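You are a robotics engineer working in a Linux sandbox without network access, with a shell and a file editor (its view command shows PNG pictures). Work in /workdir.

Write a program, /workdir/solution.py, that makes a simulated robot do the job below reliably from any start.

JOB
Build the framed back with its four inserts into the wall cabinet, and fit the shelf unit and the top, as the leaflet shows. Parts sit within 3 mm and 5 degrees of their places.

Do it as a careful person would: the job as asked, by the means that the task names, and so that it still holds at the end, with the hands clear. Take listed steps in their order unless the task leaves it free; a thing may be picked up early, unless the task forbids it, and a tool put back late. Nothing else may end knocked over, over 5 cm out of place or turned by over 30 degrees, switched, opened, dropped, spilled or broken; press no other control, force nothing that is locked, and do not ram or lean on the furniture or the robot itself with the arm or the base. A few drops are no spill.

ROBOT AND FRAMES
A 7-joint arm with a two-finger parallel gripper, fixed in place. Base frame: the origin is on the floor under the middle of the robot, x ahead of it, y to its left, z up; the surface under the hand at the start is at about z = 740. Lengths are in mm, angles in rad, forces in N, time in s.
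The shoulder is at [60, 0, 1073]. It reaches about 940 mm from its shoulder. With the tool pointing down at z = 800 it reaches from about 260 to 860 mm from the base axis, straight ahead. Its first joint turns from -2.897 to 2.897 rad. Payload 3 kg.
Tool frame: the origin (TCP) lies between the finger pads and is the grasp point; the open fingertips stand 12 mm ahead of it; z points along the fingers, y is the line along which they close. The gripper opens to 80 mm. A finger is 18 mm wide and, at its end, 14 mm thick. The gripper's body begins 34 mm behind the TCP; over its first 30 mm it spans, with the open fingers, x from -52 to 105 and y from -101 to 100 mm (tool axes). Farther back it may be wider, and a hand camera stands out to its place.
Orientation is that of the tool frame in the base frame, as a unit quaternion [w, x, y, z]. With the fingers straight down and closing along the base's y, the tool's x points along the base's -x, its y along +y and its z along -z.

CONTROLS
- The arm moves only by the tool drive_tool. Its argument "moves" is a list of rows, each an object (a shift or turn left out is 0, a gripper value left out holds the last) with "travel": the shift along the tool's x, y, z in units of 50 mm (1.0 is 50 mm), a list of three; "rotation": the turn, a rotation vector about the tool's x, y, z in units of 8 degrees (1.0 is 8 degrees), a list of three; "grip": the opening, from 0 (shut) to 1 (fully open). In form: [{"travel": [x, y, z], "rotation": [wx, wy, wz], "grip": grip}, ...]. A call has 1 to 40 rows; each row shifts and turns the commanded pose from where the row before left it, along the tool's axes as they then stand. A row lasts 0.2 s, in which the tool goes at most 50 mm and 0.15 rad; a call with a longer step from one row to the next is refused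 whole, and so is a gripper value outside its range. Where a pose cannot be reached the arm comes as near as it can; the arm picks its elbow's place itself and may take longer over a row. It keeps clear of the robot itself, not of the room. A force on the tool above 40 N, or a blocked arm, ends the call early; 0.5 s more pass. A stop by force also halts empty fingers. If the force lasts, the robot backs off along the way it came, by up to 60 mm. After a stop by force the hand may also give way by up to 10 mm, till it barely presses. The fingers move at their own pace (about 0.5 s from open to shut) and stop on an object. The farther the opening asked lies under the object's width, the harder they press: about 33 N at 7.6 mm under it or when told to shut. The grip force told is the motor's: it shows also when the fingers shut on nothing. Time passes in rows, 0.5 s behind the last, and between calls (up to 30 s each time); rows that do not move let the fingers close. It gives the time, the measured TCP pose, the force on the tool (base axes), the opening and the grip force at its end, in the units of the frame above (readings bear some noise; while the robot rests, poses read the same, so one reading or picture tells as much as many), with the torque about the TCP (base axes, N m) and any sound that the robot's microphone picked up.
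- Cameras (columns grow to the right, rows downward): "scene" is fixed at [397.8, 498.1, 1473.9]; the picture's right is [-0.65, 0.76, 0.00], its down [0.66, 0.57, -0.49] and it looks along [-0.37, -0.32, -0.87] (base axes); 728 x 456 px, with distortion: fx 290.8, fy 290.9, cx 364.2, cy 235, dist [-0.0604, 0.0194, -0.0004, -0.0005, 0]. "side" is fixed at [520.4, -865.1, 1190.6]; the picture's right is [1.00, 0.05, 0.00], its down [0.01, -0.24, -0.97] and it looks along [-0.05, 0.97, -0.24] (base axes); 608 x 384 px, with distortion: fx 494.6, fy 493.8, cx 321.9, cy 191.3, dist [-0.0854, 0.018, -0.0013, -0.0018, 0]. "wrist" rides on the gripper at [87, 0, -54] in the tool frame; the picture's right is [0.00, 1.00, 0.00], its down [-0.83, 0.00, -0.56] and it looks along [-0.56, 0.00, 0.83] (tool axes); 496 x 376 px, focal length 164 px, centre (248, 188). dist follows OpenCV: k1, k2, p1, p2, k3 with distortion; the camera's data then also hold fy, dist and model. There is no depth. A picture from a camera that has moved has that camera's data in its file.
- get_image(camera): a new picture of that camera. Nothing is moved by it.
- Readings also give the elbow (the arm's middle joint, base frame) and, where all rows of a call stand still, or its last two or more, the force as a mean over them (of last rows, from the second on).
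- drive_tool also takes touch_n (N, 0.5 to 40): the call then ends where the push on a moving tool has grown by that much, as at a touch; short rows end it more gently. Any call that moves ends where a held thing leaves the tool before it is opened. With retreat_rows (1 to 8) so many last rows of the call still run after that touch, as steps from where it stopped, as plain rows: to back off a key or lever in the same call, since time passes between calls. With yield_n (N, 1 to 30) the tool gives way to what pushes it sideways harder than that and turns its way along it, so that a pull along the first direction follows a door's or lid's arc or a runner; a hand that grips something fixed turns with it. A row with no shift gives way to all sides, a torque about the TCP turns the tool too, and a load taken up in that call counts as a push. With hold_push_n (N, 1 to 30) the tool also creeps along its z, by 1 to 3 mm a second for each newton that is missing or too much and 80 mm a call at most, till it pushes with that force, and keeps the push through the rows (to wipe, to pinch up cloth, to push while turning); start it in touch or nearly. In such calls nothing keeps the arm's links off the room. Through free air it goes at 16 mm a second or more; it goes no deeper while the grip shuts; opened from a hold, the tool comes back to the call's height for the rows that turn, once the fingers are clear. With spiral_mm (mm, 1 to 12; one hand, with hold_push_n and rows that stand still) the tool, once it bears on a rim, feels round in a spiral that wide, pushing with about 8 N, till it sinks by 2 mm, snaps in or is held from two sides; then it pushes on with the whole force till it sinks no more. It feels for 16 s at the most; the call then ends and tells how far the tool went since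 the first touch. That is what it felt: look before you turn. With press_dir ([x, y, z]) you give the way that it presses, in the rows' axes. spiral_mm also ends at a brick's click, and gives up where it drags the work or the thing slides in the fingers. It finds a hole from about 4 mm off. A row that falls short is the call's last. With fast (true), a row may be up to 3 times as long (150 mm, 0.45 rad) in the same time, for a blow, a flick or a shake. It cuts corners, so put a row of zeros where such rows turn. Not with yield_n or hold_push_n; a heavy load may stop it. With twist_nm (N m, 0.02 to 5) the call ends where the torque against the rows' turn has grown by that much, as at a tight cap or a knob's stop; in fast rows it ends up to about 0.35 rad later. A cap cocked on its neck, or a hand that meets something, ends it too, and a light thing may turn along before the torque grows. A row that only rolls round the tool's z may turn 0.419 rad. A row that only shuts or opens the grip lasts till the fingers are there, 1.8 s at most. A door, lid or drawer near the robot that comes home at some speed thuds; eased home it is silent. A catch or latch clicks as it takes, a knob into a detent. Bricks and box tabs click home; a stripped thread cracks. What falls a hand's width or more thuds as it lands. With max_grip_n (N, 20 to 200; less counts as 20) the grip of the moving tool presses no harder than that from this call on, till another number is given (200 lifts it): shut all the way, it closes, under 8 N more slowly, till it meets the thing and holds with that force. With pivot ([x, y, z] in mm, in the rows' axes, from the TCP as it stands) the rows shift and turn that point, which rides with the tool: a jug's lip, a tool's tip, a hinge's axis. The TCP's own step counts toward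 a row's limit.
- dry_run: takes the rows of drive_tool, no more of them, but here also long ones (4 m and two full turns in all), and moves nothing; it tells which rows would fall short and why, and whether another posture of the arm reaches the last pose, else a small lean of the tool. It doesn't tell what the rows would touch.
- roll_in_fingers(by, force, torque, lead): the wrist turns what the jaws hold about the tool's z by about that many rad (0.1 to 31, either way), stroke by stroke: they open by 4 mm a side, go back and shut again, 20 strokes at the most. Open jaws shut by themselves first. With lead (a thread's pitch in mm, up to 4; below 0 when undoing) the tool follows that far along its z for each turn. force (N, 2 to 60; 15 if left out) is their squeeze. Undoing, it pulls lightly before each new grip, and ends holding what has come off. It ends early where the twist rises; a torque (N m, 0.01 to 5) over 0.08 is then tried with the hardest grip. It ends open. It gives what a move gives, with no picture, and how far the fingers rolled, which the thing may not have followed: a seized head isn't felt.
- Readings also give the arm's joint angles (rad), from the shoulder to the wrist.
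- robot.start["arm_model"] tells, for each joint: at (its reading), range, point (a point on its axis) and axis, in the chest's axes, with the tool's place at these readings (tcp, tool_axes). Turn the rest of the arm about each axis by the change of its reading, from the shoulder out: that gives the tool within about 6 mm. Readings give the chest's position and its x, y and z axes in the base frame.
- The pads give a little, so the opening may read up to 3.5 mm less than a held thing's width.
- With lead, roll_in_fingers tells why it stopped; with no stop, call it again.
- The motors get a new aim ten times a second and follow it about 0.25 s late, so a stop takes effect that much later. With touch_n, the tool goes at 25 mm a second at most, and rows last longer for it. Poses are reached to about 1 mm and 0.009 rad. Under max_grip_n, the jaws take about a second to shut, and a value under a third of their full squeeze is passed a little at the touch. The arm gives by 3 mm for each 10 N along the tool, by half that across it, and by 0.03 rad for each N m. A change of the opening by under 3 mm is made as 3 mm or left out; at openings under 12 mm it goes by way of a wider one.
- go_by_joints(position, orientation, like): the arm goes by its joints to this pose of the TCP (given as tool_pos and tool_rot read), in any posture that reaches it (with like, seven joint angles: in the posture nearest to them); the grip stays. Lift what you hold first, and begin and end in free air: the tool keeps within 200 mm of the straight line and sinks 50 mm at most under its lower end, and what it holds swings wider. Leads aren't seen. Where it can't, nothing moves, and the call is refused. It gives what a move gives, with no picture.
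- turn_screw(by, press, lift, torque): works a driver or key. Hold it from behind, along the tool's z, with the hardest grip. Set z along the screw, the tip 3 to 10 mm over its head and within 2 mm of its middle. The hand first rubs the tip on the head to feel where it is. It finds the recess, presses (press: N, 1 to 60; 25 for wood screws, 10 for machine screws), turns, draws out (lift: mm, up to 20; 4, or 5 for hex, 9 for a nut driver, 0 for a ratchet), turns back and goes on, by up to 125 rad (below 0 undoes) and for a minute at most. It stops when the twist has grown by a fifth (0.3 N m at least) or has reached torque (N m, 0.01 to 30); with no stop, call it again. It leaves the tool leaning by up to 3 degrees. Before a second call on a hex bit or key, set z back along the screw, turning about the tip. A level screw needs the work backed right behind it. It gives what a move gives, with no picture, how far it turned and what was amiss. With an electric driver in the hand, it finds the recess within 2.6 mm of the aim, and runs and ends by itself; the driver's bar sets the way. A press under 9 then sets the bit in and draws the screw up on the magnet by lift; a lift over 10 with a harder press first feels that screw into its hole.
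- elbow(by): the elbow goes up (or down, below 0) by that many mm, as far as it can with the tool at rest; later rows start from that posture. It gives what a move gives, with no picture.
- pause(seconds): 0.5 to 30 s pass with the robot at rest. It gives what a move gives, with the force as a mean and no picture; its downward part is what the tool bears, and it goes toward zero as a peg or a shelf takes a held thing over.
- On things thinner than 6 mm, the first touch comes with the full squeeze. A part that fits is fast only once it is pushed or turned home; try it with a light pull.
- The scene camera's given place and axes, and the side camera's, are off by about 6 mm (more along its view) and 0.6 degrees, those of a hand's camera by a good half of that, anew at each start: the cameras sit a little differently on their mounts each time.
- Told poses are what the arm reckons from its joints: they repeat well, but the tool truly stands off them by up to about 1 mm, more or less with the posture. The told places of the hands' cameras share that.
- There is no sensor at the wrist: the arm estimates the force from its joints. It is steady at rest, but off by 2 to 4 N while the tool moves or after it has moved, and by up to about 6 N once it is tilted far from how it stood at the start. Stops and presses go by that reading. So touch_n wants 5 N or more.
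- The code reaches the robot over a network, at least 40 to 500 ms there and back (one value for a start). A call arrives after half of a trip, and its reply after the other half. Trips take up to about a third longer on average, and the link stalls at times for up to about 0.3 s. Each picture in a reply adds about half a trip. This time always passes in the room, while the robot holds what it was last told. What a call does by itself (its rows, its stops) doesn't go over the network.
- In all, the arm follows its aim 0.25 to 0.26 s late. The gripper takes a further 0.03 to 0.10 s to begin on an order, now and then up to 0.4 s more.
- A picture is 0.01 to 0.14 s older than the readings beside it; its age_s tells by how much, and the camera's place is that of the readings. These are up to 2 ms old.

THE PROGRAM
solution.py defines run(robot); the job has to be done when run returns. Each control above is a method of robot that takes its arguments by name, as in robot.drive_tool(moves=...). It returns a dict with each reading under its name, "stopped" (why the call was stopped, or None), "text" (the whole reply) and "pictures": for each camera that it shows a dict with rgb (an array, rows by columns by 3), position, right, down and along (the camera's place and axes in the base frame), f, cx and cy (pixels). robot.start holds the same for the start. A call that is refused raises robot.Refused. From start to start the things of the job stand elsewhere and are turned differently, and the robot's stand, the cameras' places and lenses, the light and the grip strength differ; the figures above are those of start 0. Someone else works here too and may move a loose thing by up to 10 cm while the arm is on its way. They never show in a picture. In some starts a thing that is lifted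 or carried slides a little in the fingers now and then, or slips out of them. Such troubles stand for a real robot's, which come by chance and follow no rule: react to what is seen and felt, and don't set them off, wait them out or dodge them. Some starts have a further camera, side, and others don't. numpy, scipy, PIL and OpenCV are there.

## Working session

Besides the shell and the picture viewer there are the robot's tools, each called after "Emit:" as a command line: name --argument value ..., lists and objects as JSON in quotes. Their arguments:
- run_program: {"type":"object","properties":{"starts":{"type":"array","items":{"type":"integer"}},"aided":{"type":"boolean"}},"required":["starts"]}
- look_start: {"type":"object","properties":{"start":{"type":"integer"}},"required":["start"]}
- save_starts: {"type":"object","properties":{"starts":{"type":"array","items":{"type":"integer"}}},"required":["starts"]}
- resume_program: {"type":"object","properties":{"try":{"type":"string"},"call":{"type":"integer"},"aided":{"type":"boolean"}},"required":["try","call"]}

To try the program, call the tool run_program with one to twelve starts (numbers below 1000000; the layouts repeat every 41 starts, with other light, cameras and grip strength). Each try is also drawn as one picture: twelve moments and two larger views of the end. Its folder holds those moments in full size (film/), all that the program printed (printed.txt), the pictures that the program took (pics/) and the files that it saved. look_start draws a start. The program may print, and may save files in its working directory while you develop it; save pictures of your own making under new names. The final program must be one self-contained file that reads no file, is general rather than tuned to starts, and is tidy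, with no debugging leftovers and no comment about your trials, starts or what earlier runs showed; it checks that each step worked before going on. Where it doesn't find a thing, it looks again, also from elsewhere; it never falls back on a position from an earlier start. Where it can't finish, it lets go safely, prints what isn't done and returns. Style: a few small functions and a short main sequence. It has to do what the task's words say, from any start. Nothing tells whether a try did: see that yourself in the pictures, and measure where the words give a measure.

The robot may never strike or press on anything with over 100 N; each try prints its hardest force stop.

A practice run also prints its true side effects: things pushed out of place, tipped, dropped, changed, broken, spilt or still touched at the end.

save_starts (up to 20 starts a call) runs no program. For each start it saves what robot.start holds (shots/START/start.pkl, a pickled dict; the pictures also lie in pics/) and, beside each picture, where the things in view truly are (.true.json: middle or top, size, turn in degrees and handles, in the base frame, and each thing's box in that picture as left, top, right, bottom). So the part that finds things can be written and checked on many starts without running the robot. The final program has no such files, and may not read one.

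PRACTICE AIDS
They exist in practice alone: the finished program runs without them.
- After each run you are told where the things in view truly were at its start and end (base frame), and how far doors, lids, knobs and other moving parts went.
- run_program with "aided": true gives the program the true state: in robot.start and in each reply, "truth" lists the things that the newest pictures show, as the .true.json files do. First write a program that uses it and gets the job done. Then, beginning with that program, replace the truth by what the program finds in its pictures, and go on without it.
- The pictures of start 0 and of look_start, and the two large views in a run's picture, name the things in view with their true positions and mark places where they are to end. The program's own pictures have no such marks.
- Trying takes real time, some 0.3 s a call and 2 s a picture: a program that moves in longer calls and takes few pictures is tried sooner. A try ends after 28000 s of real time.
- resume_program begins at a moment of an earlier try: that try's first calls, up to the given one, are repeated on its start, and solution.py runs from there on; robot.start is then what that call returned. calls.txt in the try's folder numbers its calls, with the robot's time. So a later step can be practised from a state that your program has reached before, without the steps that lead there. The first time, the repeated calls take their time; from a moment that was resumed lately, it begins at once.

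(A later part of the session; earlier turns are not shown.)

```bash
cd /workdir && cat src/g_placing.py
```

```text
# ---------------------------------------------------------------- fitting in

BACK = -46                          # the middle plane of the framed back, in the carcass's frame
FRAME = [(BOTTOM_RAIL, [pose(0, BACK, 7)]),
         (STILE, [pose(-132, BACK, 26, rz=180), pose(132, BACK, 26)])]
FILLING = [(MUNTIN, [pose(0, BACK, 26)]),
           (INSERT, [pose(-65.5, BACK, 31), pose(65.5, BACK, 31)]),
           (MID_RAIL, [pose(0, BACK, 95)]),
           (SHELF, [pose(67, 6.2, 10)]),
           (MUNTIN, [pose(0, BACK, 112)]),
           (INSERT, [pose(-65.5, BACK, 117), pose(65.5, BACK, 117)]),
           (TOP_RAIL, [pose(0, BACK, 181)]),
           (TOP, [pose(0, 0, 205)])]
STAYED, PUSHED = (0.6, 0.6, 0.4, 0.01, 0.01, 0.15), (3, 3, 0.6, 0.01, 0.01, 1)      # how far off the carcass may be
NUDGES = ((0, 0), (0, -0.9), (0, 0.7), (1, -0.3)), ((0, 0), (-1, 0.4), (0, -1.5), (2.5, -0.3), (-2.5, 0))


def refit(thing, view, scene, tight, loose, frame=None):
    """Fit a thing that has probably stayed put; the loose fit counts only where it is clearly a better one."""
    moved, others = Thing(thing.shape, thing.pose), without(thing, scene)
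    before = thing.pose  # dev
    score, moved_score = fit(thing, [view], others, tight, frame), fit(moved, [view], others, loose, frame)
    F = pose(*thing.middle) if frame is None else frame  # dev
    print("   fit %s %.2f" % (thing.name, score), offset(F, thing.pose @ inv(before) @ F), "%.2f" % moved_score, offset(F, moved.pose @ inv(before) @ F))
    if moved_score > score + 0.04:
        thing.pose = moved.pose
    return max(score, moved_score)


def edge_on(load):
    """Whether a load is held by its faces, so that the camera lies in its plane."""
    return abs(load.place[1, 1]) > 0.9


def track_load(load, view, scene):
    """Bring the load's place in the hand up to date."""
    pads = load.pose @ pose(*inv(load.place)[:3, 3])
    if load.shape in FLAT and edge_on(load):
        before = load.place  # dev
        fit(load, [view], scene, (0.01, 0.5, 0.01, 0.3, 0.01, 0.3), pads)
        print("   held", offset(before, load.place))
    elif load.shape in RAILS and edge_on(load):
        refit(load, view, scene, (0.01, 0.5, 0.2, 0.3, 0.1, 0.3), (0.01, 0.5, 5, 0.3, 2.5, 0.3), pads)
    else:
        refit(load, view, scene, (0.7, 0.7, 0.7, 0.7, 0.7, 0.3), (1.5, 1.5, 5, 3, 3, 0.5), pose(*pads[:3, 3]))


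def observe(arm, seat, scene, *earlier, slide=0, pivot=0, proof=0.12):
    """Take a picture and update the load and what its seat is in; a flat load may have slid or pivoted by so much."""
    view, base, screens = arm.look(), seat.carrier, scene + [arm.load]
    if pivot and arm.load.shape in FLAT and edge_on(arm.load):
        arm.load.place = slipped(arm.load, [*earlier, view], scene, slide, pivot, proof)
    track_load(arm.load, view, scene)
    view.as_expected = True
    if base and not in_cabinet(seat):
        fit(base, [view], screens, STAYED, carried=riders(base, scene))
    elif base and seat.shape is not TOP and in_sight(base, [view], screens):
        view.as_expected = refit(base, view, screens, STAYED, PUSHED) > 0.35
    return view


def glimpsed(carcass, view, scene):
    """Whether a view past the held top shows the carcass by the parts in it. It is too poor to tell a slight shift."""
    known = carcass.pose
    there = fit(carcass, [view], scene, (1.2, 1.2, 0.6, 0.01, 0.01, 0.3), carried=riders(carcass, scene)) > 0.42
    print("   glimpse", there, offset(known, carcass.pose))
    if not there or norm(offset(known, carcass.pose)[:2]) < 2.5:
        carcass.pose = known
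    return there


def origin(seat):
    """The frame at a seat that has the axes of what the seat is in."""
    return (seat.carrier.pose if seat.carrier else np.eye(4)) @ pose(*seat.place[:3, 3])


def misplaced(part, seat):
    """How far a part is off a seat."""
    return offset(origin(seat), part.pose @ inv(seat.pose) @ origin(seat))


def at(z, x=0, y=0, rx=0, ry=0, rz=0):
    """A point on the way in, as an offset from the seat."""
    return np.array([x, y, z, rx, ry, rz], float)


def gate(height, to, x=0, y=0):
    """A leg past a narrow place at a height, with two halts before it for the arm to settle."""
    return [at(z, x, y) for z in (height + 7, height + 4, to)]


def legs(seat):
    """The way into a seat, as lists of points; the first leg only leads to the start."""
    shape, out, stiles = seat.shape, np.sign(seat.place[0, 3]), 181 - seat.place[2, 3]
    if not in_cabinet(seat):
        return [[at(26)], gate(11, -3)]
    if shape in (BOTTOM_RAIL, TOP_RAIL):    # in from behind, one end first
        return [[at(15, -2, -22, rz=3)], [at(15, -2, -10, rz=3), at(15, 1.5, -10, rz=3), at(15, 1.5, -4), at(15, 0.5, 0.5)],
                [at(14), at(2 + 4 * (shape is TOP_RAIL))], [at(-3)]]
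    if shape is STILE:                      # into the groove, then along it to the mortise
        return [[at(26, -3 * out)], gate(11, 7, -3 * out), [at(7, out), at(-3, out / 2)]]
    if shape is MID_RAIL:
        return [[at(106, -2.5, -4.7, -30, 3)], [at(55)], gate(11, -3)]
    if shape is INSERT and stiles > 100:    # into the stile's groove, then outward past the muntin's tenon
        return [[at(167, -2 * out)], gate(150, 145, -2 * out), [at(90, out)] + gate(75, 70, out), [at(59, out)], gate(6, -3)]
    if shape is INSERT:
        return [[at(92, out / 2)], gate(75, 70, out / 2), [at(59, out / 2)], gate(6, -3)]
    if shape is SHELF:
        return [[at(24, -4)], gate(4, -3)]
    return [[at(26)], gate(11 if shape is MUNTIN else 8, -3)]


def waypoint(seat, point):
    """A part's pose at a point of its way in. The back can tip backward, so its parts keep a little to the front."""
    return origin(seat) @ pose(*point + at(0, y=0.15 * (seat.place[1, 3] == BACK))) @ inv(origin(seat)) @ seat.pose


def height_left(load, seat):
    """How far the highest point of the load's lower side is above its seat."""
    corners = list(itertools.product(*np.c_[load.shape.low, load.shape.high]))
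    now, seated = (apply(inv(origin(seat)) @ thing.pose, corners)[:, 2] for thing in (load, seat))
    return (now - seated)[seated < seated.min() + 1].max()


def jiggle(arm, seat):
    """Work the load to and fro under a light push."""
    shifts = [(0, 0), (0, -1.4), (1.8, -0.5), (0, 1), (-1.8, -0.5), (0, -1.4), (0, 0.8), (0, 0)]
    arm.slide(*[pose(*origin(seat)[:3, :3] @ (x, y, -2)) @ arm.aim for x, y in shifts], step=1.5)


def follow(arm, leg, nudge, seat):
    """Take the load along a leg of its way in, up to where it meets something; returns how far it falls short."""
    for point in leg:
        for attempt in range(2):
            stopped = steer(arm, waypoint(seat, point + nudge), touch_n=8)
            height = misplaced(arm.load, seat)[2]
            print("   at", point + nudge, misplaced(arm.load, seat), "STOP" if stopped else "")
            if not stopped or height < point[2] + 2:
                break
            if height < 1.3 or height > 13 or attempt:
                return height - leg[-1][2]
            jiggle(arm, seat)
    return height - leg[-1][2]


def get_through(arm, leg, nudges, seat, scene):
    """Follow a leg to its end; where the load is held up, back off and try a little to the side."""
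    goal = leg[-1][2]
    narrow = goal > 0 and seat.shape in FLAT
    for nudge in nudges:
        short = follow(arm, leg, at(0, *nudge), seat)
        observe(arm, seat, scene, slide=0.5, pivot=7 * (narrow and seat.shape is INSERT and short > 0.7), proof=0.07)
        left = max(height_left(arm.load, seat), goal + 1)
        print("   end", misplaced(arm.load, seat), "left %.1f" % height_left(arm.load, seat))
        if left < max(0, goal) + 2.3 and not (narrow and short > 1.05):
            return True
        print("   RETRY")
        arm.slide(raised(arm.aim, 8))
        ahead = [point for point in leg if point[2] < left]
        leg = gate(left, 0, *ahead[0][:2])[:2] + ahead
    return False


def thread(arm, seat, scene):
    """Work the middle rail between the stiles: one end first, and leaning so that its tenons' corners find the grooves."""
    for y in (0, -1.2, 0.8, -2.4):
        for z, x, tilt in ((106, -2.5, 3), (90.3, -2.5, 3), (90.3, 1.3, 3), (84.3, 1.3, 0), (75, 0.3, 0)):
            steer(arm, waypoint(seat, at(z, x, y - 4.7, -30, tilt)), touch_n=6)
        landed = misplaced(arm.load, seat)[2]
        for point in (at(-0.3, 0, -3.2, -30), at(-1.5, 0, -2, -30), at(-6.5, 0, 0.6), at(-8.5, 0, 0.2)):
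            steer(arm, waypoint(seat, point + at(landed, 0, y)), touch_n=12)
        observe(arm, seat, scene)
        print("   thread %.1f" % landed, misplaced(arm.load, seat), "left %.1f" % height_left(arm.load, seat))
        if height_left(arm.load, seat) < 76.5:
            return True
        print("   RETRY")
        arm.slide(raised(arm.aim, 25), step=8)
    return False


def approach(arm, seat, start, scene, shaken):
    """Bring the load to the start of its way in, measuring it and the carcass as it comes down.

    A load that has been held up has probably pivoted in the fingers. The top would hide the carcass, so it comes down before it.
    """
    height = max(40, 240 - seat.place[2, 3] - start[2]) if in_cabinet(seat) else 25
    for _ in range(3):
        grasp = inv(arm.load.place)
        joints = descent(seat.pose @ grasp, height + 20, arm, scene, waypoint(seat, start) @ grasp)
        aside = solve(pose(*130 * scene[0].pose[:3, 1]) @ link_poses(joints)[-1], joints)
        peeking = seat.shape is TOP and in_cabinet(seat) and aside is not None
        travel(arm, aside if peeking else joints, scene)
        view = arm.look()
        arm.slide(raised(arm.aim, -20))
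        view = observe(arm, seat, scene, view, slide=26, pivot=30 if shaken else 12, proof=-1 if shaken else 0.12)
        if glimpsed(scene[0], view, scene + [arm.load]) if peeking else view.as_expected:
            arm.lag[:] = 0
            arm.slide(*[waypoint(seat, start + at(z)) @ inv(arm.load.place) for z in (height, 12)], step=25, touch_n=10)
            view = arm.look() if seat.shape in FLAT else view
            arm.slide(raised(arm.aim, -12), touch_n=10)
            return observe(arm, seat, scene, view, slide=14, pivot=5)
        find_again(arm, scene[0], scene)
    raise Trouble("the carcass is not seen from above")


def insert(arm, seat, scene, shaken=False):
    """Take the load into its seat, or else draw it out, measure it anew and try once more; returns whether it is in."""
    (start,), *way = legs(seat)
    for again, nudges in enumerate(NUDGES):
        if again:
            print("! withdraw")
            arm.slide(raised(arm.aim, max(0, BENCH + (250 if in_cabinet(seat) else 60) - arm.load.pose[2, 3])), step=15)
        approach(arm, seat, start, scene, shaken or again)
        threaded = seat.shape is not MID_RAIL or not in_cabinet(seat) or thread(arm, seat, scene)
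        if threaded and all(get_through(arm, leg, nudges, seat, scene) for leg in way):
            return True
    return False


def redness(part, view, scene):
    """How red most of a flat part's face is, as far as a view shows it."""
    x, z = np.meshgrid(*[np.linspace(-0.6, 0.6, 8)] * 2)
    y = np.full_like(x, 1.1 * np.sign(apply(inv(part.pose), view.camera[:3, 3])[1]))
    grid = apply(part.pose, part.shape.middle + np.dstack([x, y, z]) * (part.shape.high - part.shape.middle))
    level, weight = view.brightness(grid, red=True)
    seen = (weight.ravel() > 0) & view.unhidden(grid.reshape(-1, 3), scene)
    return np.percentile(level.ravel()[seen], 20) if seen.any() else np.nan


def inspect(arm, part, scene):
    """Look at the cabinet from before or behind, from up to four places; returns whether a part is seen in its seat."""
    carcass, choices = scene[0], []
    for heading, pitch in itertools.product((-90, -60, -120, 90, 60, 120)[:3 if part.shape is SHELF else 6], (-30, -10)):
        tool = carcass.pose @ pose(part.place[0, 3] / 2, BACK, 270, rz=heading) @ pose(x=-90, ry=pitch) @ DOWN
        cost, joints = reach(tool, 0, arm.opening, scene)
        if joints is not None:
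            choices.append((cost + (pitch + 30) / 5 + abs(abs(heading) - 90) / 15 + abs(joints - arm.joints).max(), joints))
    for _, joints in sorted(choices, key=lambda choice: choice[0])[:4]:
        with contextlib.suppress(Unreachable):
            travel(arm, joints, scene)
            view, known = arm.look(), carcass.pose
            fit(carcass, [view], scene, (3, 3, 1, 0.01, 0.01, 0.7))
            twin = Thing(part.shape, part.pose)
            score = fit(twin, [view], without(part, scene), (0.6, 0.6, 0.6, 0.3, 0.3, 0.2))
            print("   seen %.2f" % score, misplaced(twin, part), offset(known, carcass.pose))
            there = score > 0.33
            if part.shape is INSERT:
                there = redness(part, view, scene) > redness(first(STILE, scene), view, scene) + 0.15
            miss, carcass.pose = norm(twin.middle - part.middle), known
            if there and miss < 3:
                return True
    return False


def put_back(arm, scene):
    """Come down with the load to where it was taken from, or near there, and let go."""
    arm.slide(raised(arm.aim, max(0, BENCH + 250 - arm.load.pose[2, 3])), step=15)
    home = arm.home
    for seat in itertools.chain([home], () if home.carrier else spots(home, LIES[lie(home.pose)], scene)):
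        if reach(seat.pose @ inv(arm.load.place), 90, arm.opening, scene)[1] is not None:
            if not insert(arm, seat, scene, shaken=True):
                arm.slide(raised(arm.aim, -20), step=5, touch_n=8)
            return release(arm, seat, scene)
    raise Trouble(f"there is no place to put the {arm.load.name} down")


def remeasure(arm, tool, scene):
    """Measure the carcass with an empty hand, from above a pose of the tool."""
    travel(arm, descent(tool, BENCH + 290 - tool[2, 3], arm, scene), scene)
    refit(scene[0], arm.look(), scene, STAYED, PUSHED)


def recover(arm, scene):
    """Find the part that has slipped out of the fingers: at its old place or under the hand."""
    part, arm.load = arm.load, None
    print("! dropped", part.name, "at", part.middle, "home", arm.home.middle)
    if norm((part.middle - arm.home.middle)[:2]) < 60:
        part.place, part.carrier = arm.home.place, arm.home.carrier
    else:
        part.place, part.carrier = raised(part.pose, BENCH - part.middle[2]), None
    scene.append(part)
    arm.slide(raised(arm.pose, 60))
    find_again(arm, part, scene)


def install(arm, shape, seats, scene):
    """Put a part of a shape into one of the seats. A fallen one is stood up first; one that does not go in is taken anew."""
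    for _ in range(7):
        try:
            seat = fetch(arm, shape, seats, scene)
            part = arm.load
            if not insert(arm, seat, scene):
                print("! put back")
                tool = arm.aim
                put_back(arm, scene)
                if in_cabinet(seat):
                    remeasure(arm, tool, scene)
                continue
            release(arm, seat, scene)
        except Dropped:
            recover(arm, scene)
            continue
        if in_cabinet(seat):
            if inspect(arm, part, scene):
                return
            raise Trouble(f"the {part.name} is not seen in its place")
        print("! stood up", part.name, lie(part.pose))
    raise Trouble(f"the {NAMES[shape]} does not go in")
```

```bash
cd /workdir && cat src/a_geometry.py src/c_arm.py
```

```text
"""Assemble the wall cabinet: framed back with four inserts, shelf unit and top.

Every part is found and measured in the wrist camera's pictures by fitting the edges of a box model.
Lengths are in mm, angles in degrees (joints in rad).
"""
import collections
import contextlib
import functools
import itertools

import cv2
import numpy as np
from numpy.linalg import inv, norm
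from scipy.optimize import least_squares
from scipy.spatial import cKDTree
from scipy.spatial.transform import Rotation

BENCH = 740.0


class Trouble(Exception):
    """A step did not work."""


class Unreachable(Trouble):
    """The robot refuses a posture."""


class Dropped(Trouble):
    """The load has left the fingers."""


# ---------------------------------------------------------------- geometry

def pose(x=0, y=0, z=0, rx=0, ry=0, rz=0):
    """Transform from a shift and a rotation vector."""
    T = np.eye(4)
    T[:3, :3] = cv2.Rodrigues(np.radians([float(rx), ry, rz]))[0]
    T[:3, 3] = x, y, z
    return T


def offset(A, B):
    """Shift and rotation vector that lead from A to B, in A's axes."""
    T = inv(A) @ B
    return np.r_[T[:3, 3], Rotation.from_matrix(T[:3, :3]).as_rotvec(degrees=True)]


def direction(vector):
    """Which way a vector points, as seen from above."""
    return np.degrees(np.arctan2(vector[1], vector[0]))


def raised(place, height):
    return pose(z=height) @ place


def apply(T, points):
    return np.asarray(points) @ T[:3, :3].T + T[:3, 3]


LIES = pose(), pose(rx=180), pose(ry=90), pose(ry=-90), pose(rx=90), pose(rx=-90)     # upright, overturned, on end, flat


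def lie(place):
    """The number of the way to lie that a pose is nearest to; 0 is upright."""
    return int(np.argmax([turn[2, :3] @ place[2, :3] for turn in LIES]))


def resting(shape, turn):
    """The pose of a shape that is turned so and rests on the level z = 0, with its middle over the origin."""
    return pose(*-apply(turn, shape.middle)[:2], -apply(turn, shape.points)[:, 2].min()) @ turn


def distance(points, boxes):
    """Distance of each point from the nearest box, negative inside."""
    out = np.maximum(boxes[:, :, 0] - points[..., None, :], points[..., None, :] - boxes[:, :, 1])
    return (norm(np.maximum(out, 0), axis=-1) + np.minimum(out.max(-1), 0)).min(-1)


def carve(box, hole):
    """The boxes that remain of a box when a hole is cut out."""
    if (np.minimum(box[:, 1], hole[:, 1]) <= np.maximum(box[:, 0], hole[:, 0])).any():
        return [box]
    pieces, rest = [], box.copy()
    for axis, end in itertools.product((2, 1, 0), (0, 1)):
        if rest[axis, 0] < hole[axis, end] < rest[axis, 1]:
            pieces.append(rest.copy())
            pieces[-1][axis, 1 - end] = rest[axis, end] = hole[axis, end]
    return pieces


class Shape:
    """Boxes (x0, x1, y0, y1, z0, z1) less holes, with sample points on the outer edges; round pins have none."""

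    def __init__(self, add, cut=(), pins=(), step=2.0):
        self.hull = self.boxes = np.sort(np.reshape(add, (-1, 3, 2)).astype(float))
        for hole in np.sort(np.reshape(cut, (-1, 3, 2))):
            self.boxes = np.array([piece for box in self.boxes for piece in carve(box, hole)])
        self.low, self.high = self.hull[:, :, 0].min(0), self.hull[:, :, 1].max(0)
        self.middle, self.radius = (self.low + self.high) / 2, norm(self.high - self.low) / 2
        self.long, found = np.argmax(self.high - self.low), []
        for axis in range(3):
            ticks = [np.unique(self.boxes[:, k]) for k in range(3)]
            ticks[axis] = np.concatenate([np.linspace(a, b, 2 * int(np.ceil((b - a) / step)) + 1)[1::2]
                                          for a, b in zip(ticks[axis], ticks[axis][1:])])
            order = np.roll(range(3), 2 - axis)
            lines = np.stack(np.meshgrid(*ticks, indexing="ij"), -1).transpose(*order, 3).reshape(-1, len(ticks[axis]), 3)
            quadrants = np.insert([[1, 1], [1, -1], [-1, 1], [-1, -1]], axis, 0, axis=1)
            for line in lines:
                solid = distance(line[:, None] + 0.01 * quadrants, self.boxes) < 0
                on = solid.sum(1) == 1
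                found.append(np.c_[line, -(solid @ quadrants), [[axis, len(found)]] * len(line)][on])
        found = np.concatenate(found)
        self.points, self.outward = found[:, :3], found[:, 3:6]
        self.axis, self.edge = found[:, 6:].astype(int).T
        self.boxes = np.r_[self.boxes, np.sort(np.reshape(pins, (-1, 3, 2)))]


def mirrored(*boxes):
    return [b for x0, x1, *rest in boxes for b in ((x0, x1, *rest), (-x1, -x0, *rest))]


CARCASS = Shape([(-160, 160, -60, 60, 0, 14)] + mirrored((140, 154, -52.6, 54, 14, 205)),
                [(-146.6, 146.6, -52.6, -39.4, 7, 205), (-5.8, 5.8, -34.7, 47, 10, 14), (128.2, 140, -34.7, 47, 10, 14)],
                mirrored((144, 150, -21, -15, 205, 213), (144, 150, 29, 35, 205, 213)))
BOTTOM_RAIL = Shape([(-146, 146, -6, 6, 0, 30)], [(-140.6, 140.6, -2.6, 2.6, 24, 30), (-7.5, 7.5, -2.6, 2.6, 19, 24)])
TOP_RAIL = Shape([(-146, 146, -6, 6, 0, 30)], [(-140.6, 140.6, -2.6, 2.6, 0, 6)])
MID_RAIL = Shape([(-117.5, 117.5, -6, 6, 0, 28), (-123.5, 123.5, -2, 2, 6, 22)],
                 [(-117.5, 117.5, -2.6, 2.6, 0, 6), (-117.5, 117.5, -2.6, 2.6, 22, 28), (-7.5, 7.5, -2.6, 2.6, 17, 22)])
STILE = Shape([(-14, 14, -6, 6, 11, 155), (-6, 8, -2, 2, 0, 166)], [(-14, -7, -2.6, 2.6, 11, 155)])
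MUNTIN = Shape([(-13, 13, -6, 6, 11, 69), (-7, 7, -2, 2, 0, 80)], mirrored((7, 13, -2.6, 2.6, 11, 69)))
INSERT = Shape([(-57.5, 57.5, -2, 2, 0, 69)])
SHELF = Shape([(-72, -62, -40, 40, 0, 96), (62, 72, -40, 40, 0, 72), (-62, 62, -40, 40, 66, 72), (-62, 62, -40, 40, 33, 39)])
TOP = Shape([(-160, 160, -60, 60, 0, 12), (-110, 110, -52, -40, 12, 38)])
POST_RACK = Shape([(-22, 22, -97, 97, 0, 16)],
                  [(x - 7.6, x + 7.6, y - 2.6, y + 2.6, 5, 16) for x, y in ((0, -81), (0, -27), (-1, 27), (1, 81))])
INSERT_RACK = Shape([(-66.7, 66.7, -86.2, 86.2, 0, 15)], [(-58.1, 58.1, y - 2.6, y + 2.6, 3, 15) for y in (-75, -25, 25, 75)])
SCRAP = Shape([(-57.5, 57.5, -34.5, 34.5, 0, 4)])
LEAFLET = Shape([(-211, 211, 0, 3, 0, 300)], step=15)
# As seen from the post rack, which is screwed to the bench: the scrap tray with the chest of drawers, and the bench's dark top.
FURNITURE = Shape([(720, 826, -88, 70, 0, 24), (-570, -88, -900, -194, 0, 144)], step=15)
BENCH_TOP = Shape([(-245, 815, -122, 530, -1, 0)], step=50)
NAMES = {CARCASS: "carcass", BOTTOM_RAIL: "bottom rail", TOP_RAIL: "top rail", MID_RAIL: "middle rail", STILE: "stile",
         MUNTIN: "muntin", INSERT: "insert", SHELF: "shelf unit", TOP: "top", POST_RACK: "post rack",
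         INSERT_RACK: "insert rack", SCRAP: "split insert", LEAFLET: "leaflet", FURNITURE: "furniture"}
RAILS = BOTTOM_RAIL, MID_RAIL, TOP_RAIL
POSTS = STILE, MUNTIN
FLAT = *POSTS, INSERT
CHERRY = INSERT, SCRAP                                      # of red wood
SYMMETRIC = *RAILS, MUNTIN, INSERT, INSERT_RACK, SCRAP      # the same when turned round
REVERSIBLE = *FLAT, MID_RAIL                                # the same when overturned


@functools.cache
def fingers(opening):
    """The two fingers, in the tool frame."""
    return Shape([(-w, w, side * opening / 2, side * (opening / 2 + t), z0, z1) for side in (1, -1)
                  for w, t, z0, z1 in ((9, 15, -6, 12), (10.5, 21, -20, -6), (10.5, 27, -34, -20))], step=50)


@functools.cache
def hand(opening):
    """The fingers with the gripper's body and its camera."""
    body = [(-22, 22, -102, 102, -50, -34), (-32, 32, -102, 102, -100, -50), (-53, -25, -25, 25, -98, -45),
            (70, 112, -16, 16, -82, -42), (30, 80, -6, 6, -105, -60)]
    return Shape([*fingers(opening).hull.reshape(-1, 6), *body], step=6)


class Thing:
    """A shape with a place in the room or, if it has a carrier (a rack, the carcass, the arm), on that."""

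    def __init__(self, shape, place=None, carrier=None):
        self.shape, self.place, self.carrier = shape, place, carrier

    @property
    def pose(self):
        return self.carrier.pose @ self.place if self.carrier else self.place

    @pose.setter
    def pose(self, value):
        self.place = inv(self.carrier.pose) @ value if self.carrier else value

    @property
    def middle(self):
        return apply(self.pose, self.shape.middle)

    @property
    def name(self):
        return NAMES.get(self.shape)


def without(part, scene):
    return [thing for thing in scene if thing is not part]


def first(shape, scene):
    return next((thing for thing in scene if thing.shape is shape), None)


def in_cabinet(thing):
    return bool(thing.carrier) and thing.carrier.shape is CARCASS


def riders(carrier, scene):
    return [thing for thing in scene if thing.carrier is carrier]


# ---------------------------------------------------------------- arm

DOWN = pose(ry=180)                 # fingers down, camera looking along +x
SHOULDER = np.array([60.0, 0.0, 1073.0])
LINKS = [pose(rx=twist) @ pose(x=a, z=d) for a, d, twist in
         ((0, 0, 0), (0, 0, -90), (0, 316, 90), (82.5, 0, 90), (-82.5, 384, -90), (0, 0, 90), (88, 0, 90))]
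FLANGE = pose(z=207, rz=135)
JOINT_SIGN = np.array([1, 1, 1, -1, 1, -1, 1])
JOINT_ZERO = np.array([0, 0, 0, 0, 0, np.pi, np.pi / 4])
JOINT_LOW = np.array([-2.85, -1.71, -2.85, 0.6, -2.85, -0.56, -3.63])
JOINT_HIGH = np.array([2.78, 1.71, 2.85, 3.02, 2.85, 3.11, 2.06])
ARM_BALLS = {3: [(0, 0, 0, 75), (-82, 95, 0, 62)],
             4: [(0, 0, -260, 62), (0, 0, -220, 62), (0, 50, -180, 52), (0, 75, -140, 42), (0, 85, -100, 42),
                 (0, 85, -55, 45), (0, 70, 0, 62), (0, -4, 0, 58)],
             5: [(45, 0, 0, 55), (88, 35, 0, 48), (88, -15, 0, 48)],
             6: [(0, 0, 70, 46), (0, 0, 95, 46), (35, 35, 82, 35), (52, 52, 85, 28)]}


def link_poses(joints):
    """The frames of the seven links and, last, of the tool."""
    frames, T = [], pose(*SHOULDER)
    for link, angle in zip(LINKS, joints * JOINT_SIGN + JOINT_ZERO):
        c, s = np.cos(angle), np.sin(angle)
        T = T @ link @ np.array([[c, -s, 0, 0], [s, c, 0, 0], [0, 0, 1, 0], [0, 0, 0, 1]])
        frames.append(T)
    return np.array(frames + [T @ FLANGE])


def solve(tool, joints):
    """The joint angles nearest to the given ones that put the tool there, or None; the elbow must not go far back."""
    for _ in range(25):
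        frames = link_poses(joints)
        at = frames[-1]
        error = np.r_[(tool - at)[:3, 3] / 300, cv2.Rodrigues(tool[:3, :3] @ at[:3, :3].T)[0].ravel()]
        if abs(error).max() < 2e-4:
            return joints if frames[3, 0, 3] > -45 else None
        axes = frames[:7, :3, 2] * JOINT_SIGN[:, None]
        J = np.c_[np.cross(axes, at[:3, 3] - frames[:7, :3, 3]) / 300, axes].T
        step = J.T @ np.linalg.solve(J @ J.T + 1e-4 * np.eye(6), error)
        joints = np.clip(joints + step * min(1, 0.5 / abs(step).max()), JOINT_LOW, JOINT_HIGH)
    return None


def bearing(point):
    return direction(point[:2] - SHOULDER[:2])


def postures(tool, swivels=(0, 0.6, -0.6, 1.2, -1.2)):
    """Joint angles for a tool pose: with the elbow up, then with it more and more to the side."""
    wrist = apply(tool, (0, 0, -207))
    span, shoulder = norm(wrist - SHOULDER), apply(inv(tool), SHOULDER)
    for swivel in swivels if np.hypot(shoulder[2] + 207, norm(shoulder[:2]) - 88) < 717 else ():
        lean = (span - 480) / 350
        seed = np.array([np.radians(bearing(wrist)) - swivel * (0.8 - 0.4 * lean), lean + 0.2 * abs(swivel), swivel,
                         2.4 - 1.4 * lean, 0, 1, 0])
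        seed[6] = (np.radians(offset(link_poses(seed)[-1], tool)[5]) + 3.93) % (2 * np.pi) - 3.93
        joints = solve(tool, np.clip(seed, JOINT_LOW, JOINT_HIGH))
        if joints is not None:
            yield joints


def between(start, end, step, turn):
    """Poses along the straight way from start to end, at most step and turn apart."""
    way = offset(start, end)
    count = int(max(norm(way[:3]) / step, norm(way[3:]) / turn)) + 1
    return [start @ pose(*way * k / count) for k in range(1, count + 1)]


def gap(a, b, limit=40):
    """Distance between two things, as far as it is under the limit."""
    least = limit
    for one, other in ((a, b), (b, a)):
        points = apply(inv(other.pose) @ one.pose, one.shape.points)
        near = ((points > other.shape.low - least) & (points < other.shape.high + least)).all(1)
        least = distance(points[near], other.shape.boxes).min(initial=least)
    return least


def hand_room(tool, opening, scene, load=None):
    """How near the hand and its load come to the bench or a thing."""
    moving = [Thing(hand(round(opening)), tool)] + ([Thing(load.shape, tool @ load.place)] if load else [])
    least = min(40, *(apply(m.pose, m.shape.points)[:, 2].min() - BENCH for m in moving))
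    for mover, thing in itertools.product(moving, scene):
        if least > -5 and norm(mover.middle - thing.middle) < mover.shape.radius + thing.shape.radius + least:
            least = gap(mover, thing, least)
    return least


def arm_room(joints, scene):
    """How near the arm's links come to the bench or a thing."""
    frames = link_poses(joints)
    centres = np.concatenate([apply(frames[k], np.array(balls)[:, :3]) for k, balls in ARM_BALLS.items()])
    radii = np.concatenate(list(ARM_BALLS.values()))[:, 3]
    distances = [centres[:, 2] - BENCH] + [distance(apply(inv(t.pose), centres), t.shape.hull) for t in scene]
    return (distances - radii).min()


class Arm:
    """The robot's controls in terms of poses: pose is where the tool is, aim where it was told to be."""

    def __init__(self, robot):
        self.robot, self.mount, self.lag = robot, MOUNT.copy(), np.zeros(3)
        self.load = self.home = None
        self.read(robot.start)
        self.aim = self.pose

    def read(self, reply):
        self.joints, self.opening = np.array(reply["joint angles"]), reply["gripper_width"]
        self.pose = pose(*reply["tool_pos"])
        self.pose[:3, :3] = Rotation.from_quat(reply["tool_rot"], scalar_first=True).as_matrix()
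        if self.load and self.opening < 1.5:
            self.aim = self.pose
            raise Dropped(f"the {self.load.name} slipped out of the fingers")
        return reply["stopped"]

    def look(self):
        self.read(self.robot.pause(seconds=0.5))
        picture = self.robot.get_image(camera="wrist")["pictures"]["wrist"]
        view = View(picture, self.pose[:3, 3], self.opening, self.mount)
        self.pose = view.tool
        return view

    def grip(self, opening):
        """Set the fingers, and again if a stop has halted them."""
        for _ in range(3):
            if not self.read(self.robot.drive_tool(moves=[{"grip": opening / 80}])):
                return
            self.aim = self.pose
        raise Trouble("the fingers are blocked")

    def slide(self, *targets, step=40, **options):
        """Go straight from target to target; returns why the arm stopped early, if it did."""
        way = [self.aim]
        for target in targets:
            way += between(way[-1], target, step, min(6, 2 * step))
        rows = [{"travel": list(d[:3] / 50), "rotation": list(d[3:] / 8)} for d in map(offset, way, way[1:])]
        for k in range(0, len(rows), 40):
            if stopped := self.read(self.robot.drive_tool(moves=rows[k:k + 40], **options)):
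                self.aim, self.lag = self.pose, np.zeros(3)
                return stopped
        self.aim = way[-1]
        return None

    def swing(self, joints):
        """Go to a posture by the joints, in shorter swings if the robot refuses a long one."""
        tool = link_poses(joints)[-1]
        turn = Rotation.from_matrix(tool[:3, :3]).as_quat(scalar_first=True)
        try:
            stopped = self.read(self.robot.go_by_joints(position=list(tool[:3, 3]), orientation=list(turn), like=list(joints)))
        except self.robot.Refused as refusal:
            if abs(joints - self.joints).max() < 0.8:
                raise Unreachable(f"the arm cannot go there: {refusal}") from None
            self.swing((self.joints + joints) / 2)
            return self.swing(joints)
        self.aim = self.pose if stopped else tool
        if stopped:
            raise Trouble(f"the arm was stopped: {stopped}")
```

```bash
cd /workdir && cat src/b_vision.py
```

```text
# ---------------------------------------------------------------- vision

MOUNT = pose(86.6, 0, -54) @ pose(ry=-34.21) @ pose(rz=90)
FREE_ROWS = 298                     # the gripper's body hides the rows below
RESTING = (3, 3, 0.7, 0.15, 0.15, 1.5)      # how far off a guess may be, for a thing that stands on the bench
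TUMBLED = (4, 4, 4, 6, 6, 3), (2, 2, 2, 3, 3, 1)      # and, in two rounds, for one that lies anyhow


class View:
    """A wrist picture, with the tool's pose and the camera's mount on it."""

    def __init__(self, picture, position, opening, mount):
        self.image = picture["rgb"].astype("f4")
        red, green = np.log(self.image[..., 0] + 25), np.log(self.image[..., 1] + 25)
        self.lightness, self.redness = (red + green) / 2, 2.5 * (red - green)
        self.f, self.centre = picture["f"], np.array([picture["cx"], picture["cy"]]) - 0.5
        axes = Rotation.from_matrix(np.transpose([picture[k] for k in ("right", "down", "along")])).as_matrix()
        self.tool = pose(*position)
        self.tool[:3, :3] = axes @ MOUNT[:3, :3].T
        self.mount = mount
        self.free = np.zeros(self.lightness.shape, bool)
        self.free[5:FREE_ROWS, 5:-5] = True
        self.free &= ~self.cover([Thing(fingers(round(opening)), self.tool)], 3)

    def cover(self, things, margin=0):
        """The pixels in which the view shows any of some things, and those within a margin of them."""
        mask = np.zeros(self.lightness.shape, "u1")
        for thing in things:
            for box in thing.shape.hull:
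                points = apply(inv(self.camera) @ thing.pose, list(itertools.product(*np.linspace(*box.T, 4).T)))
                if len(points := points[points[:, 2] > 10]):
                    cv2.fillConvexPoly(mask, cv2.convexHull(self.pixels(points).round().astype("i4")), 1)
        return cv2.dilate(mask, np.ones((2 * margin + 1,) * 2, "u1")) > 0

    @property
    def camera(self):
        return self.tool @ self.mount

    def pixels(self, points):
        return (self.centre + self.f * points[..., :2] / np.maximum(points[..., 2:], 1)).astype("f4")

    def frames(self, points):
        """Whether points, given in the camera's frame, fall within the picture and clear of the fingers."""
        u = self.pixels(points).clip(0, np.array(self.free.shape[::-1]) - 1).astype(int)
        return (points[..., 2] > 15) & self.free[u[..., 1], u[..., 0]]

    def brightness(self, grid, red=False):
        """Log brightness, or redness, at a grid of points, and a weight that tells how well each is seen."""
        points = apply(inv(self.camera), grid)
        level = cv2.remap(self.redness if red else self.lightness, self.pixels(points), None, cv2.INTER_LINEAR)
        return level, self.frames(points) * 300 / (norm(points, axis=2) + 100)

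    def unhidden(self, points, things):
        """Whether no thing stands between the camera and each point."""
        free = np.ones(len(points), bool)
        for thing in things:
            back = inv(thing.pose)
            eye = apply(back, self.camera[:3, 3])
            times = (thing.shape.boxes - eye[:, None]) / (apply(back, points[free]) - eye + 1e-9)[:, None, :, None]
            enter, leave = times.min(3).max(2), times.max(3).min(2)
            free[free] = ~((enter < leave) & (enter < 1) & (leave > 0)).any(1)
        return free


class Edges:
    """The samples of a thing's edges that a view shows, and how they move in it as the thing moves in a frame."""

    def __init__(self, view, thing, scene, frame):
        shape, to_camera = thing.shape, inv(view.camera) @ thing.pose
        points = apply(to_camera, shape.points)
        stride = 1 + int(np.median(norm(points, axis=1)) / 170)
        i = np.flatnonzero(view.frames(points))[::stride]
        screens = [thing] + without(thing, scene)
        i = i[view.unhidden(apply(thing.pose, shape.points[i] + 0.03 * shape.outward[i]), screens)]
        self.view, self.edge, self.pixels, points = view, shape.edge[i], view.pixels(points[i]), points[i]
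        along = view.pixels(points + to_camera[:3, :3].T[shape.axis[i]]) - self.pixels
        length = norm(along, axis=1) + 1e-9
        self.normal = along[:, ::-1] * (1, -1) / length[:, None]
        self.worth = np.minimum(length * stride / 1.5, 1)
        a, b = cKDTree(self.pixels).query_pairs(3, output_type="ndarray").T
        crowded = abs(((self.pixels[a] - self.pixels[b]) * self.normal[a]).sum(1)) > 0.25
        self.worth[np.r_[a[crowded], b[crowded]]] *= 0.15
        depth, to_frame = points[:, 2:], inv(frame) @ view.camera
        slope = view.f / depth * np.c_[self.normal, -(self.normal * points[:, :2] / depth).sum(1)]
        outward = shape.outward[i] @ thing.pose[:3, :3].T
        self.darker = np.sign((slope @ view.camera[:2, :3].T * outward[:, :2]).sum(1)) * (abs(outward[:, 2]) > 0.5)
        slope = slope @ to_frame[:3, :3].T
        self.jacobian = np.c_[slope, np.radians(np.cross(apply(to_frame, points), slope))]

    def steps(self, reach):
        """Size and contrast of the picture's steps along each normal, every half pixel up to reach + 0.5.

        A level face is brighter than what lies beside it, so a step the other way counts for less.
        """
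        across, profile = np.arange(-reach - 1, reach + 1.1, 0.5)[:, None] * self.normal[:, None], 0
        for side in (-1.2, 0, 1.2):
            at = ((self.pixels + side * self.normal[:, ::-1] * (1, -1))[:, None] + across).astype("f4")
            profile = profile + cv2.remap(self.view.image, at[..., 0], at[..., 1], cv2.INTER_CUBIC) / 3
        change = profile[:, 2:] - profile[:, :-2]
        size = norm(change, axis=2)
        wrong_way = change.sum(2) * self.darker[:, None] > 0
        return size, size / (norm(profile[:, 1:-1], axis=2) + 50) * np.where(wrong_way, 0.35, 1)

    def errors(self, tolerance=0.4, reach=2):
        """How far along each normal the nearest clear step lies, its weight, and how far it confirms the sample."""
        size, contrast = self.steps(reach)
        at = np.arange(-reach, reach + 0.1, 0.5)
        contrast = contrast[:, 1:-1] * (size[:, 1:-1] >= size[:, :-2]) * (size[:, 1:-1] > size[:, 2:])
        row, k = np.arange(len(size)), (contrast * np.exp(-2 * (at / reach) ** 2)).argmax(1)
        before, peak, after = size[row, k], size[row, k + 1], size[row, k + 2]
        error = at[k] + (0.25 * (before - after) / np.minimum(before - 2 * peak + after, -1e-6)).clip(-0.5, 0.5)
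        distinct = (contrast[row, k] / 0.08 - 0.25).clip(0, 1)
        variance = 0.25 ** 2 + 0.1 ** 2 * np.bincount(self.edge, self.worth * distinct)[self.edge]
        weight = self.worth * distinct ** 2 / variance / (1 + (error / tolerance) ** 2) ** 2
        return error, weight, self.worth * distinct / (1 + (error / 0.7) ** 4)


def in_sight(thing, views, scene):
    """Whether some views should show a good part of a thing's edges."""
    return sum(Edges(view, thing, scene, np.eye(4)).worth.sum() for view in views) > 60


def vote(sets, sigma):
    """The shift, of about sigma at most, that lays the most edge samples on steps in the pictures."""
    jacobian, worth = np.concatenate([e.jacobian for e in sets]), np.concatenate([e.worth for e in sets])
    reach = int(min(24, 2.5 * norm(jacobian * sigma, axis=1).max())) + 1
    table = np.concatenate([e.steps(reach)[1] for e in sets])
    table = worth[:, None] * table / (table + 0.15)
    table[:, (0, -1)] = 0
    rows, dice = np.arange(len(table))[::1 + len(table) // 500], np.random.default_rng(0)
    best = np.zeros((1, 6))
    for spread, count in ((1, 3000), (0.3, 30), (0.1, 30), (0.04, 20)):
        tries = np.r_[best, np.repeat(best, count, 0) + spread * dice.normal(size=(len(best) * count, 6))]
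        cells = (2 * (tries * sigma) @ jacobian[rows].T + 2 * reach + 1.5).astype(int).clip(0, table.shape[1] - 1)
        merit = table[rows, cells].sum(1) * (1 - 0.004 * np.square(tries).sum(1))
        best = tries[np.argsort(-merit)[:30]]
    return best[0] * sigma


def fit(thing, views, scene, sigma=RESTING, frame=None, carried=()):
    """Move a thing's model onto its edges in the views; sigma tells how far off it may be along the frame's axes.

    The edges of things that it carries may help. Returns the share of the visible edges that the pictures confirm.
    """
    start, shift, score, prior = thing.pose, np.zeros(6), 0, np.diag(1 / np.square(sigma))
    frame = pose(*thing.middle) if frame is None else frame
    for turn in range(5):
        sets = [e for view in views for t in (thing, *carried) if len((e := Edges(view, t, scene, frame)).edge)]
        if not sets:
            return 0
        if turn == 0:
            shift = vote(sets, np.array(sigma))
        else:
            jacobian = np.concatenate([e.jacobian for e in sets])
            error, weight, confirmed = np.hstack([e.errors(1.6 / turn) for e in sets])
            shift += np.linalg.solve(prior + jacobian.T * weight @ jacobian, jacobian.T @ (weight * error) - prior @ shift)
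            score = confirmed.sum() / (3 + sum(e.worth.sum() for e in sets))
        thing.pose = frame @ pose(*shift) @ inv(frame) @ start
    return score


def slid(part, views):
    """The shift along its length that puts a long part's ends where some views show them; its long edges fit anywhere."""
    shape, axis = part.shape, part.shape.long
    along, shifts, evidence = shape.points[:, axis] - shape.middle[axis], np.arange(-110, 111), 0
    ends = np.flatnonzero((shape.axis != axis) & (abs(along) > abs(along).max() - 12))
    for view in views:
        i = ends[view.unhidden(apply(part.pose, shape.points[ends] + 0.03 * shape.outward[ends]), [part])]
        if len(i):
            grids = [shape.points[i] + np.eye(3)[axis] * (shifts[:, None] + side * np.sign(along[i]))[..., None] for side in (-1, 1)]
            (inner, seen), (outer, also_seen) = (view.brightness(apply(part.pose, grid)) for grid in grids)
            step = (inner - outer) * (seen * also_seen > 0)
            evidence += (np.maximum(step, -0.35 * step) / (abs(step) + 0.15)).sum(1)
    print("   slid", shifts[evidence.argmax()], "%.1f %.1f" % (evidence.max(), evidence[abs(shifts) < 3].max()))
    return np.eye(3)[axis] * shifts[evidence.argmax()] * (evidence.max() > 1.3 * evidence[abs(shifts) < 3].max() + 3)


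def slipped(load, views, scene, slide, pivot, proof):
    """Place in the hand of a flat part that may have slid down or pivoted, by at most so much.

    It is seen edge-on, so only its cross edges tell. The upper ones, which no background can mimic, must give some proof.
    """
    shape, view, pads = load.shape, views[-1], pose(*inv(load.place)[:3, 3])
    i = (shape.axis == 1) & (abs(shape.points[:, 1]) < 5.2) & (shape.points[:, 0] * load.place[0, 0] > -20)
    i[i] = view.unhidden(apply(load.pose, shape.points[i] + 0.03 * shape.outward[i]), [load])
    upper = shape.points[i, 2] > shape.middle[2]
    if upper.all() or not upper.any():
        return load.place
    slips = np.array(list(itertools.product(np.arange(-slide, 0.8, 0.25), np.linspace(-pivot, pivot, min(10 * pivot, 120) + 1))))
    places = load.place @ pads @ np.array([pose(z=z, ry=turn) for z, turn in slips]) @ inv(pads)
    points = shape.points[i] @ places[:, :3, :3].transpose(0, 2, 1) + places[:, None, :3, 3]
    u, evidence = view.pixels(apply(inv(view.mount), points)), 1
    for image in (cv2.blur(np.log(v.image + 20), (3, 1)) for v in views):
        fine = cv2.filter2D(image, -1, np.array([-1, -1, -1, 5, 6, 0, -6, -5, 1, 1, 1])[:, None] / 12)
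        step = norm(cv2.remap(fine, u, None, cv2.INTER_CUBIC), axis=2)
        evidence = np.minimum(evidence, step / (step + 0.15))
    clear = view.unhidden(apply(view.tool, points).reshape(-1, 3) - (0, 0, 4), scene).reshape(points.shape[:2])
    evidence = np.where(clear & (u[..., 1] < FREE_ROWS + 8), evidence, 0.25)
    top, bottom = evidence[:, upper].mean(1), evidence[:, ~upper].mean(1)
    merit = top + bottom / 2 - abs(slips) @ (0.003, 0.008)
    best, still = merit.argmax(), (abs(slips) <= (0.5, 0.3)).all(1)
    gain = top[best] - top[still].max()
    print("   slip", slips[best], "%.2f %.2f %+.2f" % (top[best], bottom[best], gain))
    return places[best] if gain > proof else load.place


def brightness_slopes(views, corner, size, cell, height, red):
    """Which way it grows brighter on a level plane: as the views agree, and by the darkest that any of them shows."""
    def slope(level, scale):
        level = cv2.GaussianBlur(level, (0, 0), 0.7)
        both = np.array([cv2.Sobel(level, -1, 1, 0), cv2.Sobel(level, -1, 0, 1)])
        return both / (norm(both, axis=0) + scale)

    x, y = np.meshgrid(np.arange(size) * cell, np.arange(size) * cell)
    grid = np.dstack([x + corner[0], y + corner[1], np.full(x.shape, height)])
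    total, count, darkest = 0, 0.3, np.float32(6)
    for view in views:
        level, weight = view.brightness(grid, red)
        total, count = total + weight * slope(level, 0.3), count + weight
        darkest = np.where(weight > 0, np.minimum(darkest, level), darkest)
    return (total / count + slope(darkest, 1) * (count > 0.9)) / 2


def outline(shape, rest):
    """Points on the rims of the faces that look up as the shape lies, and their directions into these faces."""
    faces = shape.outward[:, :, None] * rest[:3, :3].T
    upper = faces[np.arange(len(faces)), faces[:, :, 2].argmax(1)]
    sideways = faces.sum(1) - upper
    beside = shape.points + 0.1 * sideways @ rest[:3, :3]
    above = shape.points[:, None] + np.outer(np.arange(2, 80, 4), rest[2, :3])
    keep = np.flatnonzero((upper[:, 2] > 0.4) & (distance(beside, shape.hull) > 0.05)
                          & (distance(above, shape.hull).min(1) > 0))
    edges = [keep[shape.edge[keep] == edge] for edge in np.unique(shape.edge[keep])]
    keep = np.concatenate([e[np.linspace(0, len(e) - 1, int(1.5 * len(e) ** 0.5) + 1).astype(int)] for e in edges])
    return apply(rest, shape.points[keep]), -sideways[keep, :2] / norm(sideways[keep, :2], axis=1, keepdims=True)


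def candidates(shape, rest, views, centre, radius):
    """Likely poses of a shape that lies as in rest, but shifted and turned: where its outline fits the views."""
    rest = pose(*-apply(rest, shape.middle)[:2]) @ rest
    points, inward = outline(shape, rest)
    cell = 5.0 if shape.radius > 220 else 3.0
    margin, size = int(shape.radius / cell) + 2, int(2 * radius / cell) + 1
    corner = np.asarray(centre[:2]) - radius
    heights, level = np.unique(2 * (points[:, 2] / 2).round(), return_inverse=True)
    slopes = [brightness_slopes(views, corner - margin * cell, size + 2 * margin, cell, h, shape in CHERRY) for h in heights]
    best, best_yaw = np.zeros((2, size, size), "i2")
    for yaw in range(0, 360, 2):
        turn = pose(rz=yaw)[:2, :2].T
        spots = (points[:, :2] @ turn / cell).round().astype(int) + margin
        maps, total = {}, np.zeros_like(best)
        for (x, y), k, way in zip(spots, level, inward @ turn):
            key = (k, *way.round(2))
            if key not in maps:
                maps[key] = (100 * np.tensordot(way, slopes[k], 1)).astype("i2")
            total += maps[key][y:y + size, x:x + size]
        best_yaw[total > best] = yaw
        best = np.maximum(best, total)
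    for _ in range(7):
        _, peak, _, (x, y) = cv2.minMaxLoc(best)
        place = pose(*corner + cell * np.array([x, y]), rz=best_yaw[y, x])
        footprint = cv2.convexHull(((apply(place, points)[:, :2] - corner) / cell).round().astype("i4"))
        cv2.polylines(cv2.fillConvexPoly(best, footprint, 0), [footprint], True, 0, 3)
        yield peak / 100 / len(points), place @ rest


def traces(view, shape, scene):
    """For each pixel: 1 where it has a shape's colour, 0 where something else explains that, and down to -1 where it has not."""
    bench = view.cover([Thing(BENCH_TOP, first(FURNITURE, scene).pose)])
    level, middle, spread = (view.redness, 0.58, 0.12) if shape in CHERRY else (view.redness + view.lightness, 0.5, 0.25)
    colour = ((level - np.median(level[bench & view.free & ~view.cover(scene, 3)]) - middle) / spread).clip(-1, 1)
    alike = [thing for thing in scene if shape not in CHERRY or thing.shape in (*CHERRY, FURNITURE, LEAFLET)]
    weight = np.where(colour > 0, bench & ~view.cover(alike, 2), np.where(view.cover(scene), 0.3, 1))
    return (colour * weight * view.free).astype("f4")


class Silhouettes:
    """How well the silhouette of a shape covers its traces in some views, whichever way it lies."""

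    def __init__(self, shape, views, scene):
        self.shape, self.dice = shape, np.random.default_rng(0)
        self.tables = [(view, traces(view, shape, scene)) for view in views]
        points = self.dice.uniform(shape.low - 0.5, shape.high + 0.5, (40000, 3))
        points = points[abs(distance(points, shape.hull)) < 0.5][:300]
        self.normals = 100 * (distance(points[:, None] + 0.01 * np.eye(3), shape.hull) - distance(points, shape.hull)[:, None])
        self.points = points - shape.middle

    def overlap(self, middles, turns, unknown=0):
        """The traces that the shape covers in each of many poses, and the whole area that it covers."""
        covered = area = 0
        for view, table in self.tables:
            at, axes = apply(inv(view.camera), middles), view.camera[:3, :3].T @ turns
            facing = (-(at / norm(at, axis=1, keepdims=True))[:, None] @ axes)[:, 0] @ self.normals.T
            found = cv2.remap(table, view.pixels(self.points @ axes.transpose(0, 2, 1) + at[:, None]), None, cv2.INTER_LINEAR)
            covered += (np.where(found, found, unknown) * facing.clip(0)).sum(1)
            area += facing.clip(0).sum(1)
        return covered, area

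    def likeness(self, place):
        return 0.1 + 0.7 * np.divide(*self.overlap(apply(place, [self.shape.middle]), place[None, :3, :3], 0.3))[0]

    def search(self, centre, radius):
        """The poses near a point that cover the most, found by climbing from many random ones."""
        middles = self.dice.uniform((-radius, -radius, 0), (radius, radius, 90), (200, 300, 3)) + (*centre[:2], BENCH)
        hits = sum(cv2.remap(table, view.pixels(apply(inv(view.camera), middles)), None, 0) for view, table in self.tables)
        middles = middles.reshape(-1, 3)[np.argsort(-hits.ravel())[:2000], None]
        turns = Rotation.random(2000, self.dice).as_matrix()[:, None]
        arms = np.sqrt(np.square(self.points).sum(1).mean() - np.square(self.points).mean(0))
        for count, step in zip(np.geomspace(200, 10, 24).astype(int), np.geomspace(9, 0.7, 24)):
            middles[..., 2] = np.maximum(middles[..., 2], BENCH - (turns[:, :, 2] @ self.points.T).min(2))
            merit = self.overlap(middles.reshape(-1, 3), turns.reshape(-1, 3, 3))[0].reshape(len(middles), -1)
            chains = np.argsort(-merit.max(1))[:count]
            middles, turns = middles[chains, merit[chains].argmax(1), None], turns[chains, merit[chains].argmax(1), None]
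            moves = step * self.dice.normal(size=(count, 14, 6)) * self.dice.uniform(size=(count, 14, 1)) * (np.arange(14) > 0)[:, None]
            middles = middles + moves[..., :3]
            turns = turns @ Rotation.from_rotvec(moves[..., 3:].reshape(-1, 3) / arms).as_matrix().reshape(count, 14, 3, 3)
        return [pose(*middle, *Rotation.from_matrix(turn).as_rotvec(degrees=True)) @ pose(*-self.shape.middle)
                for middle, turn in zip(middles[:, 0], turns[:, 0])]
```

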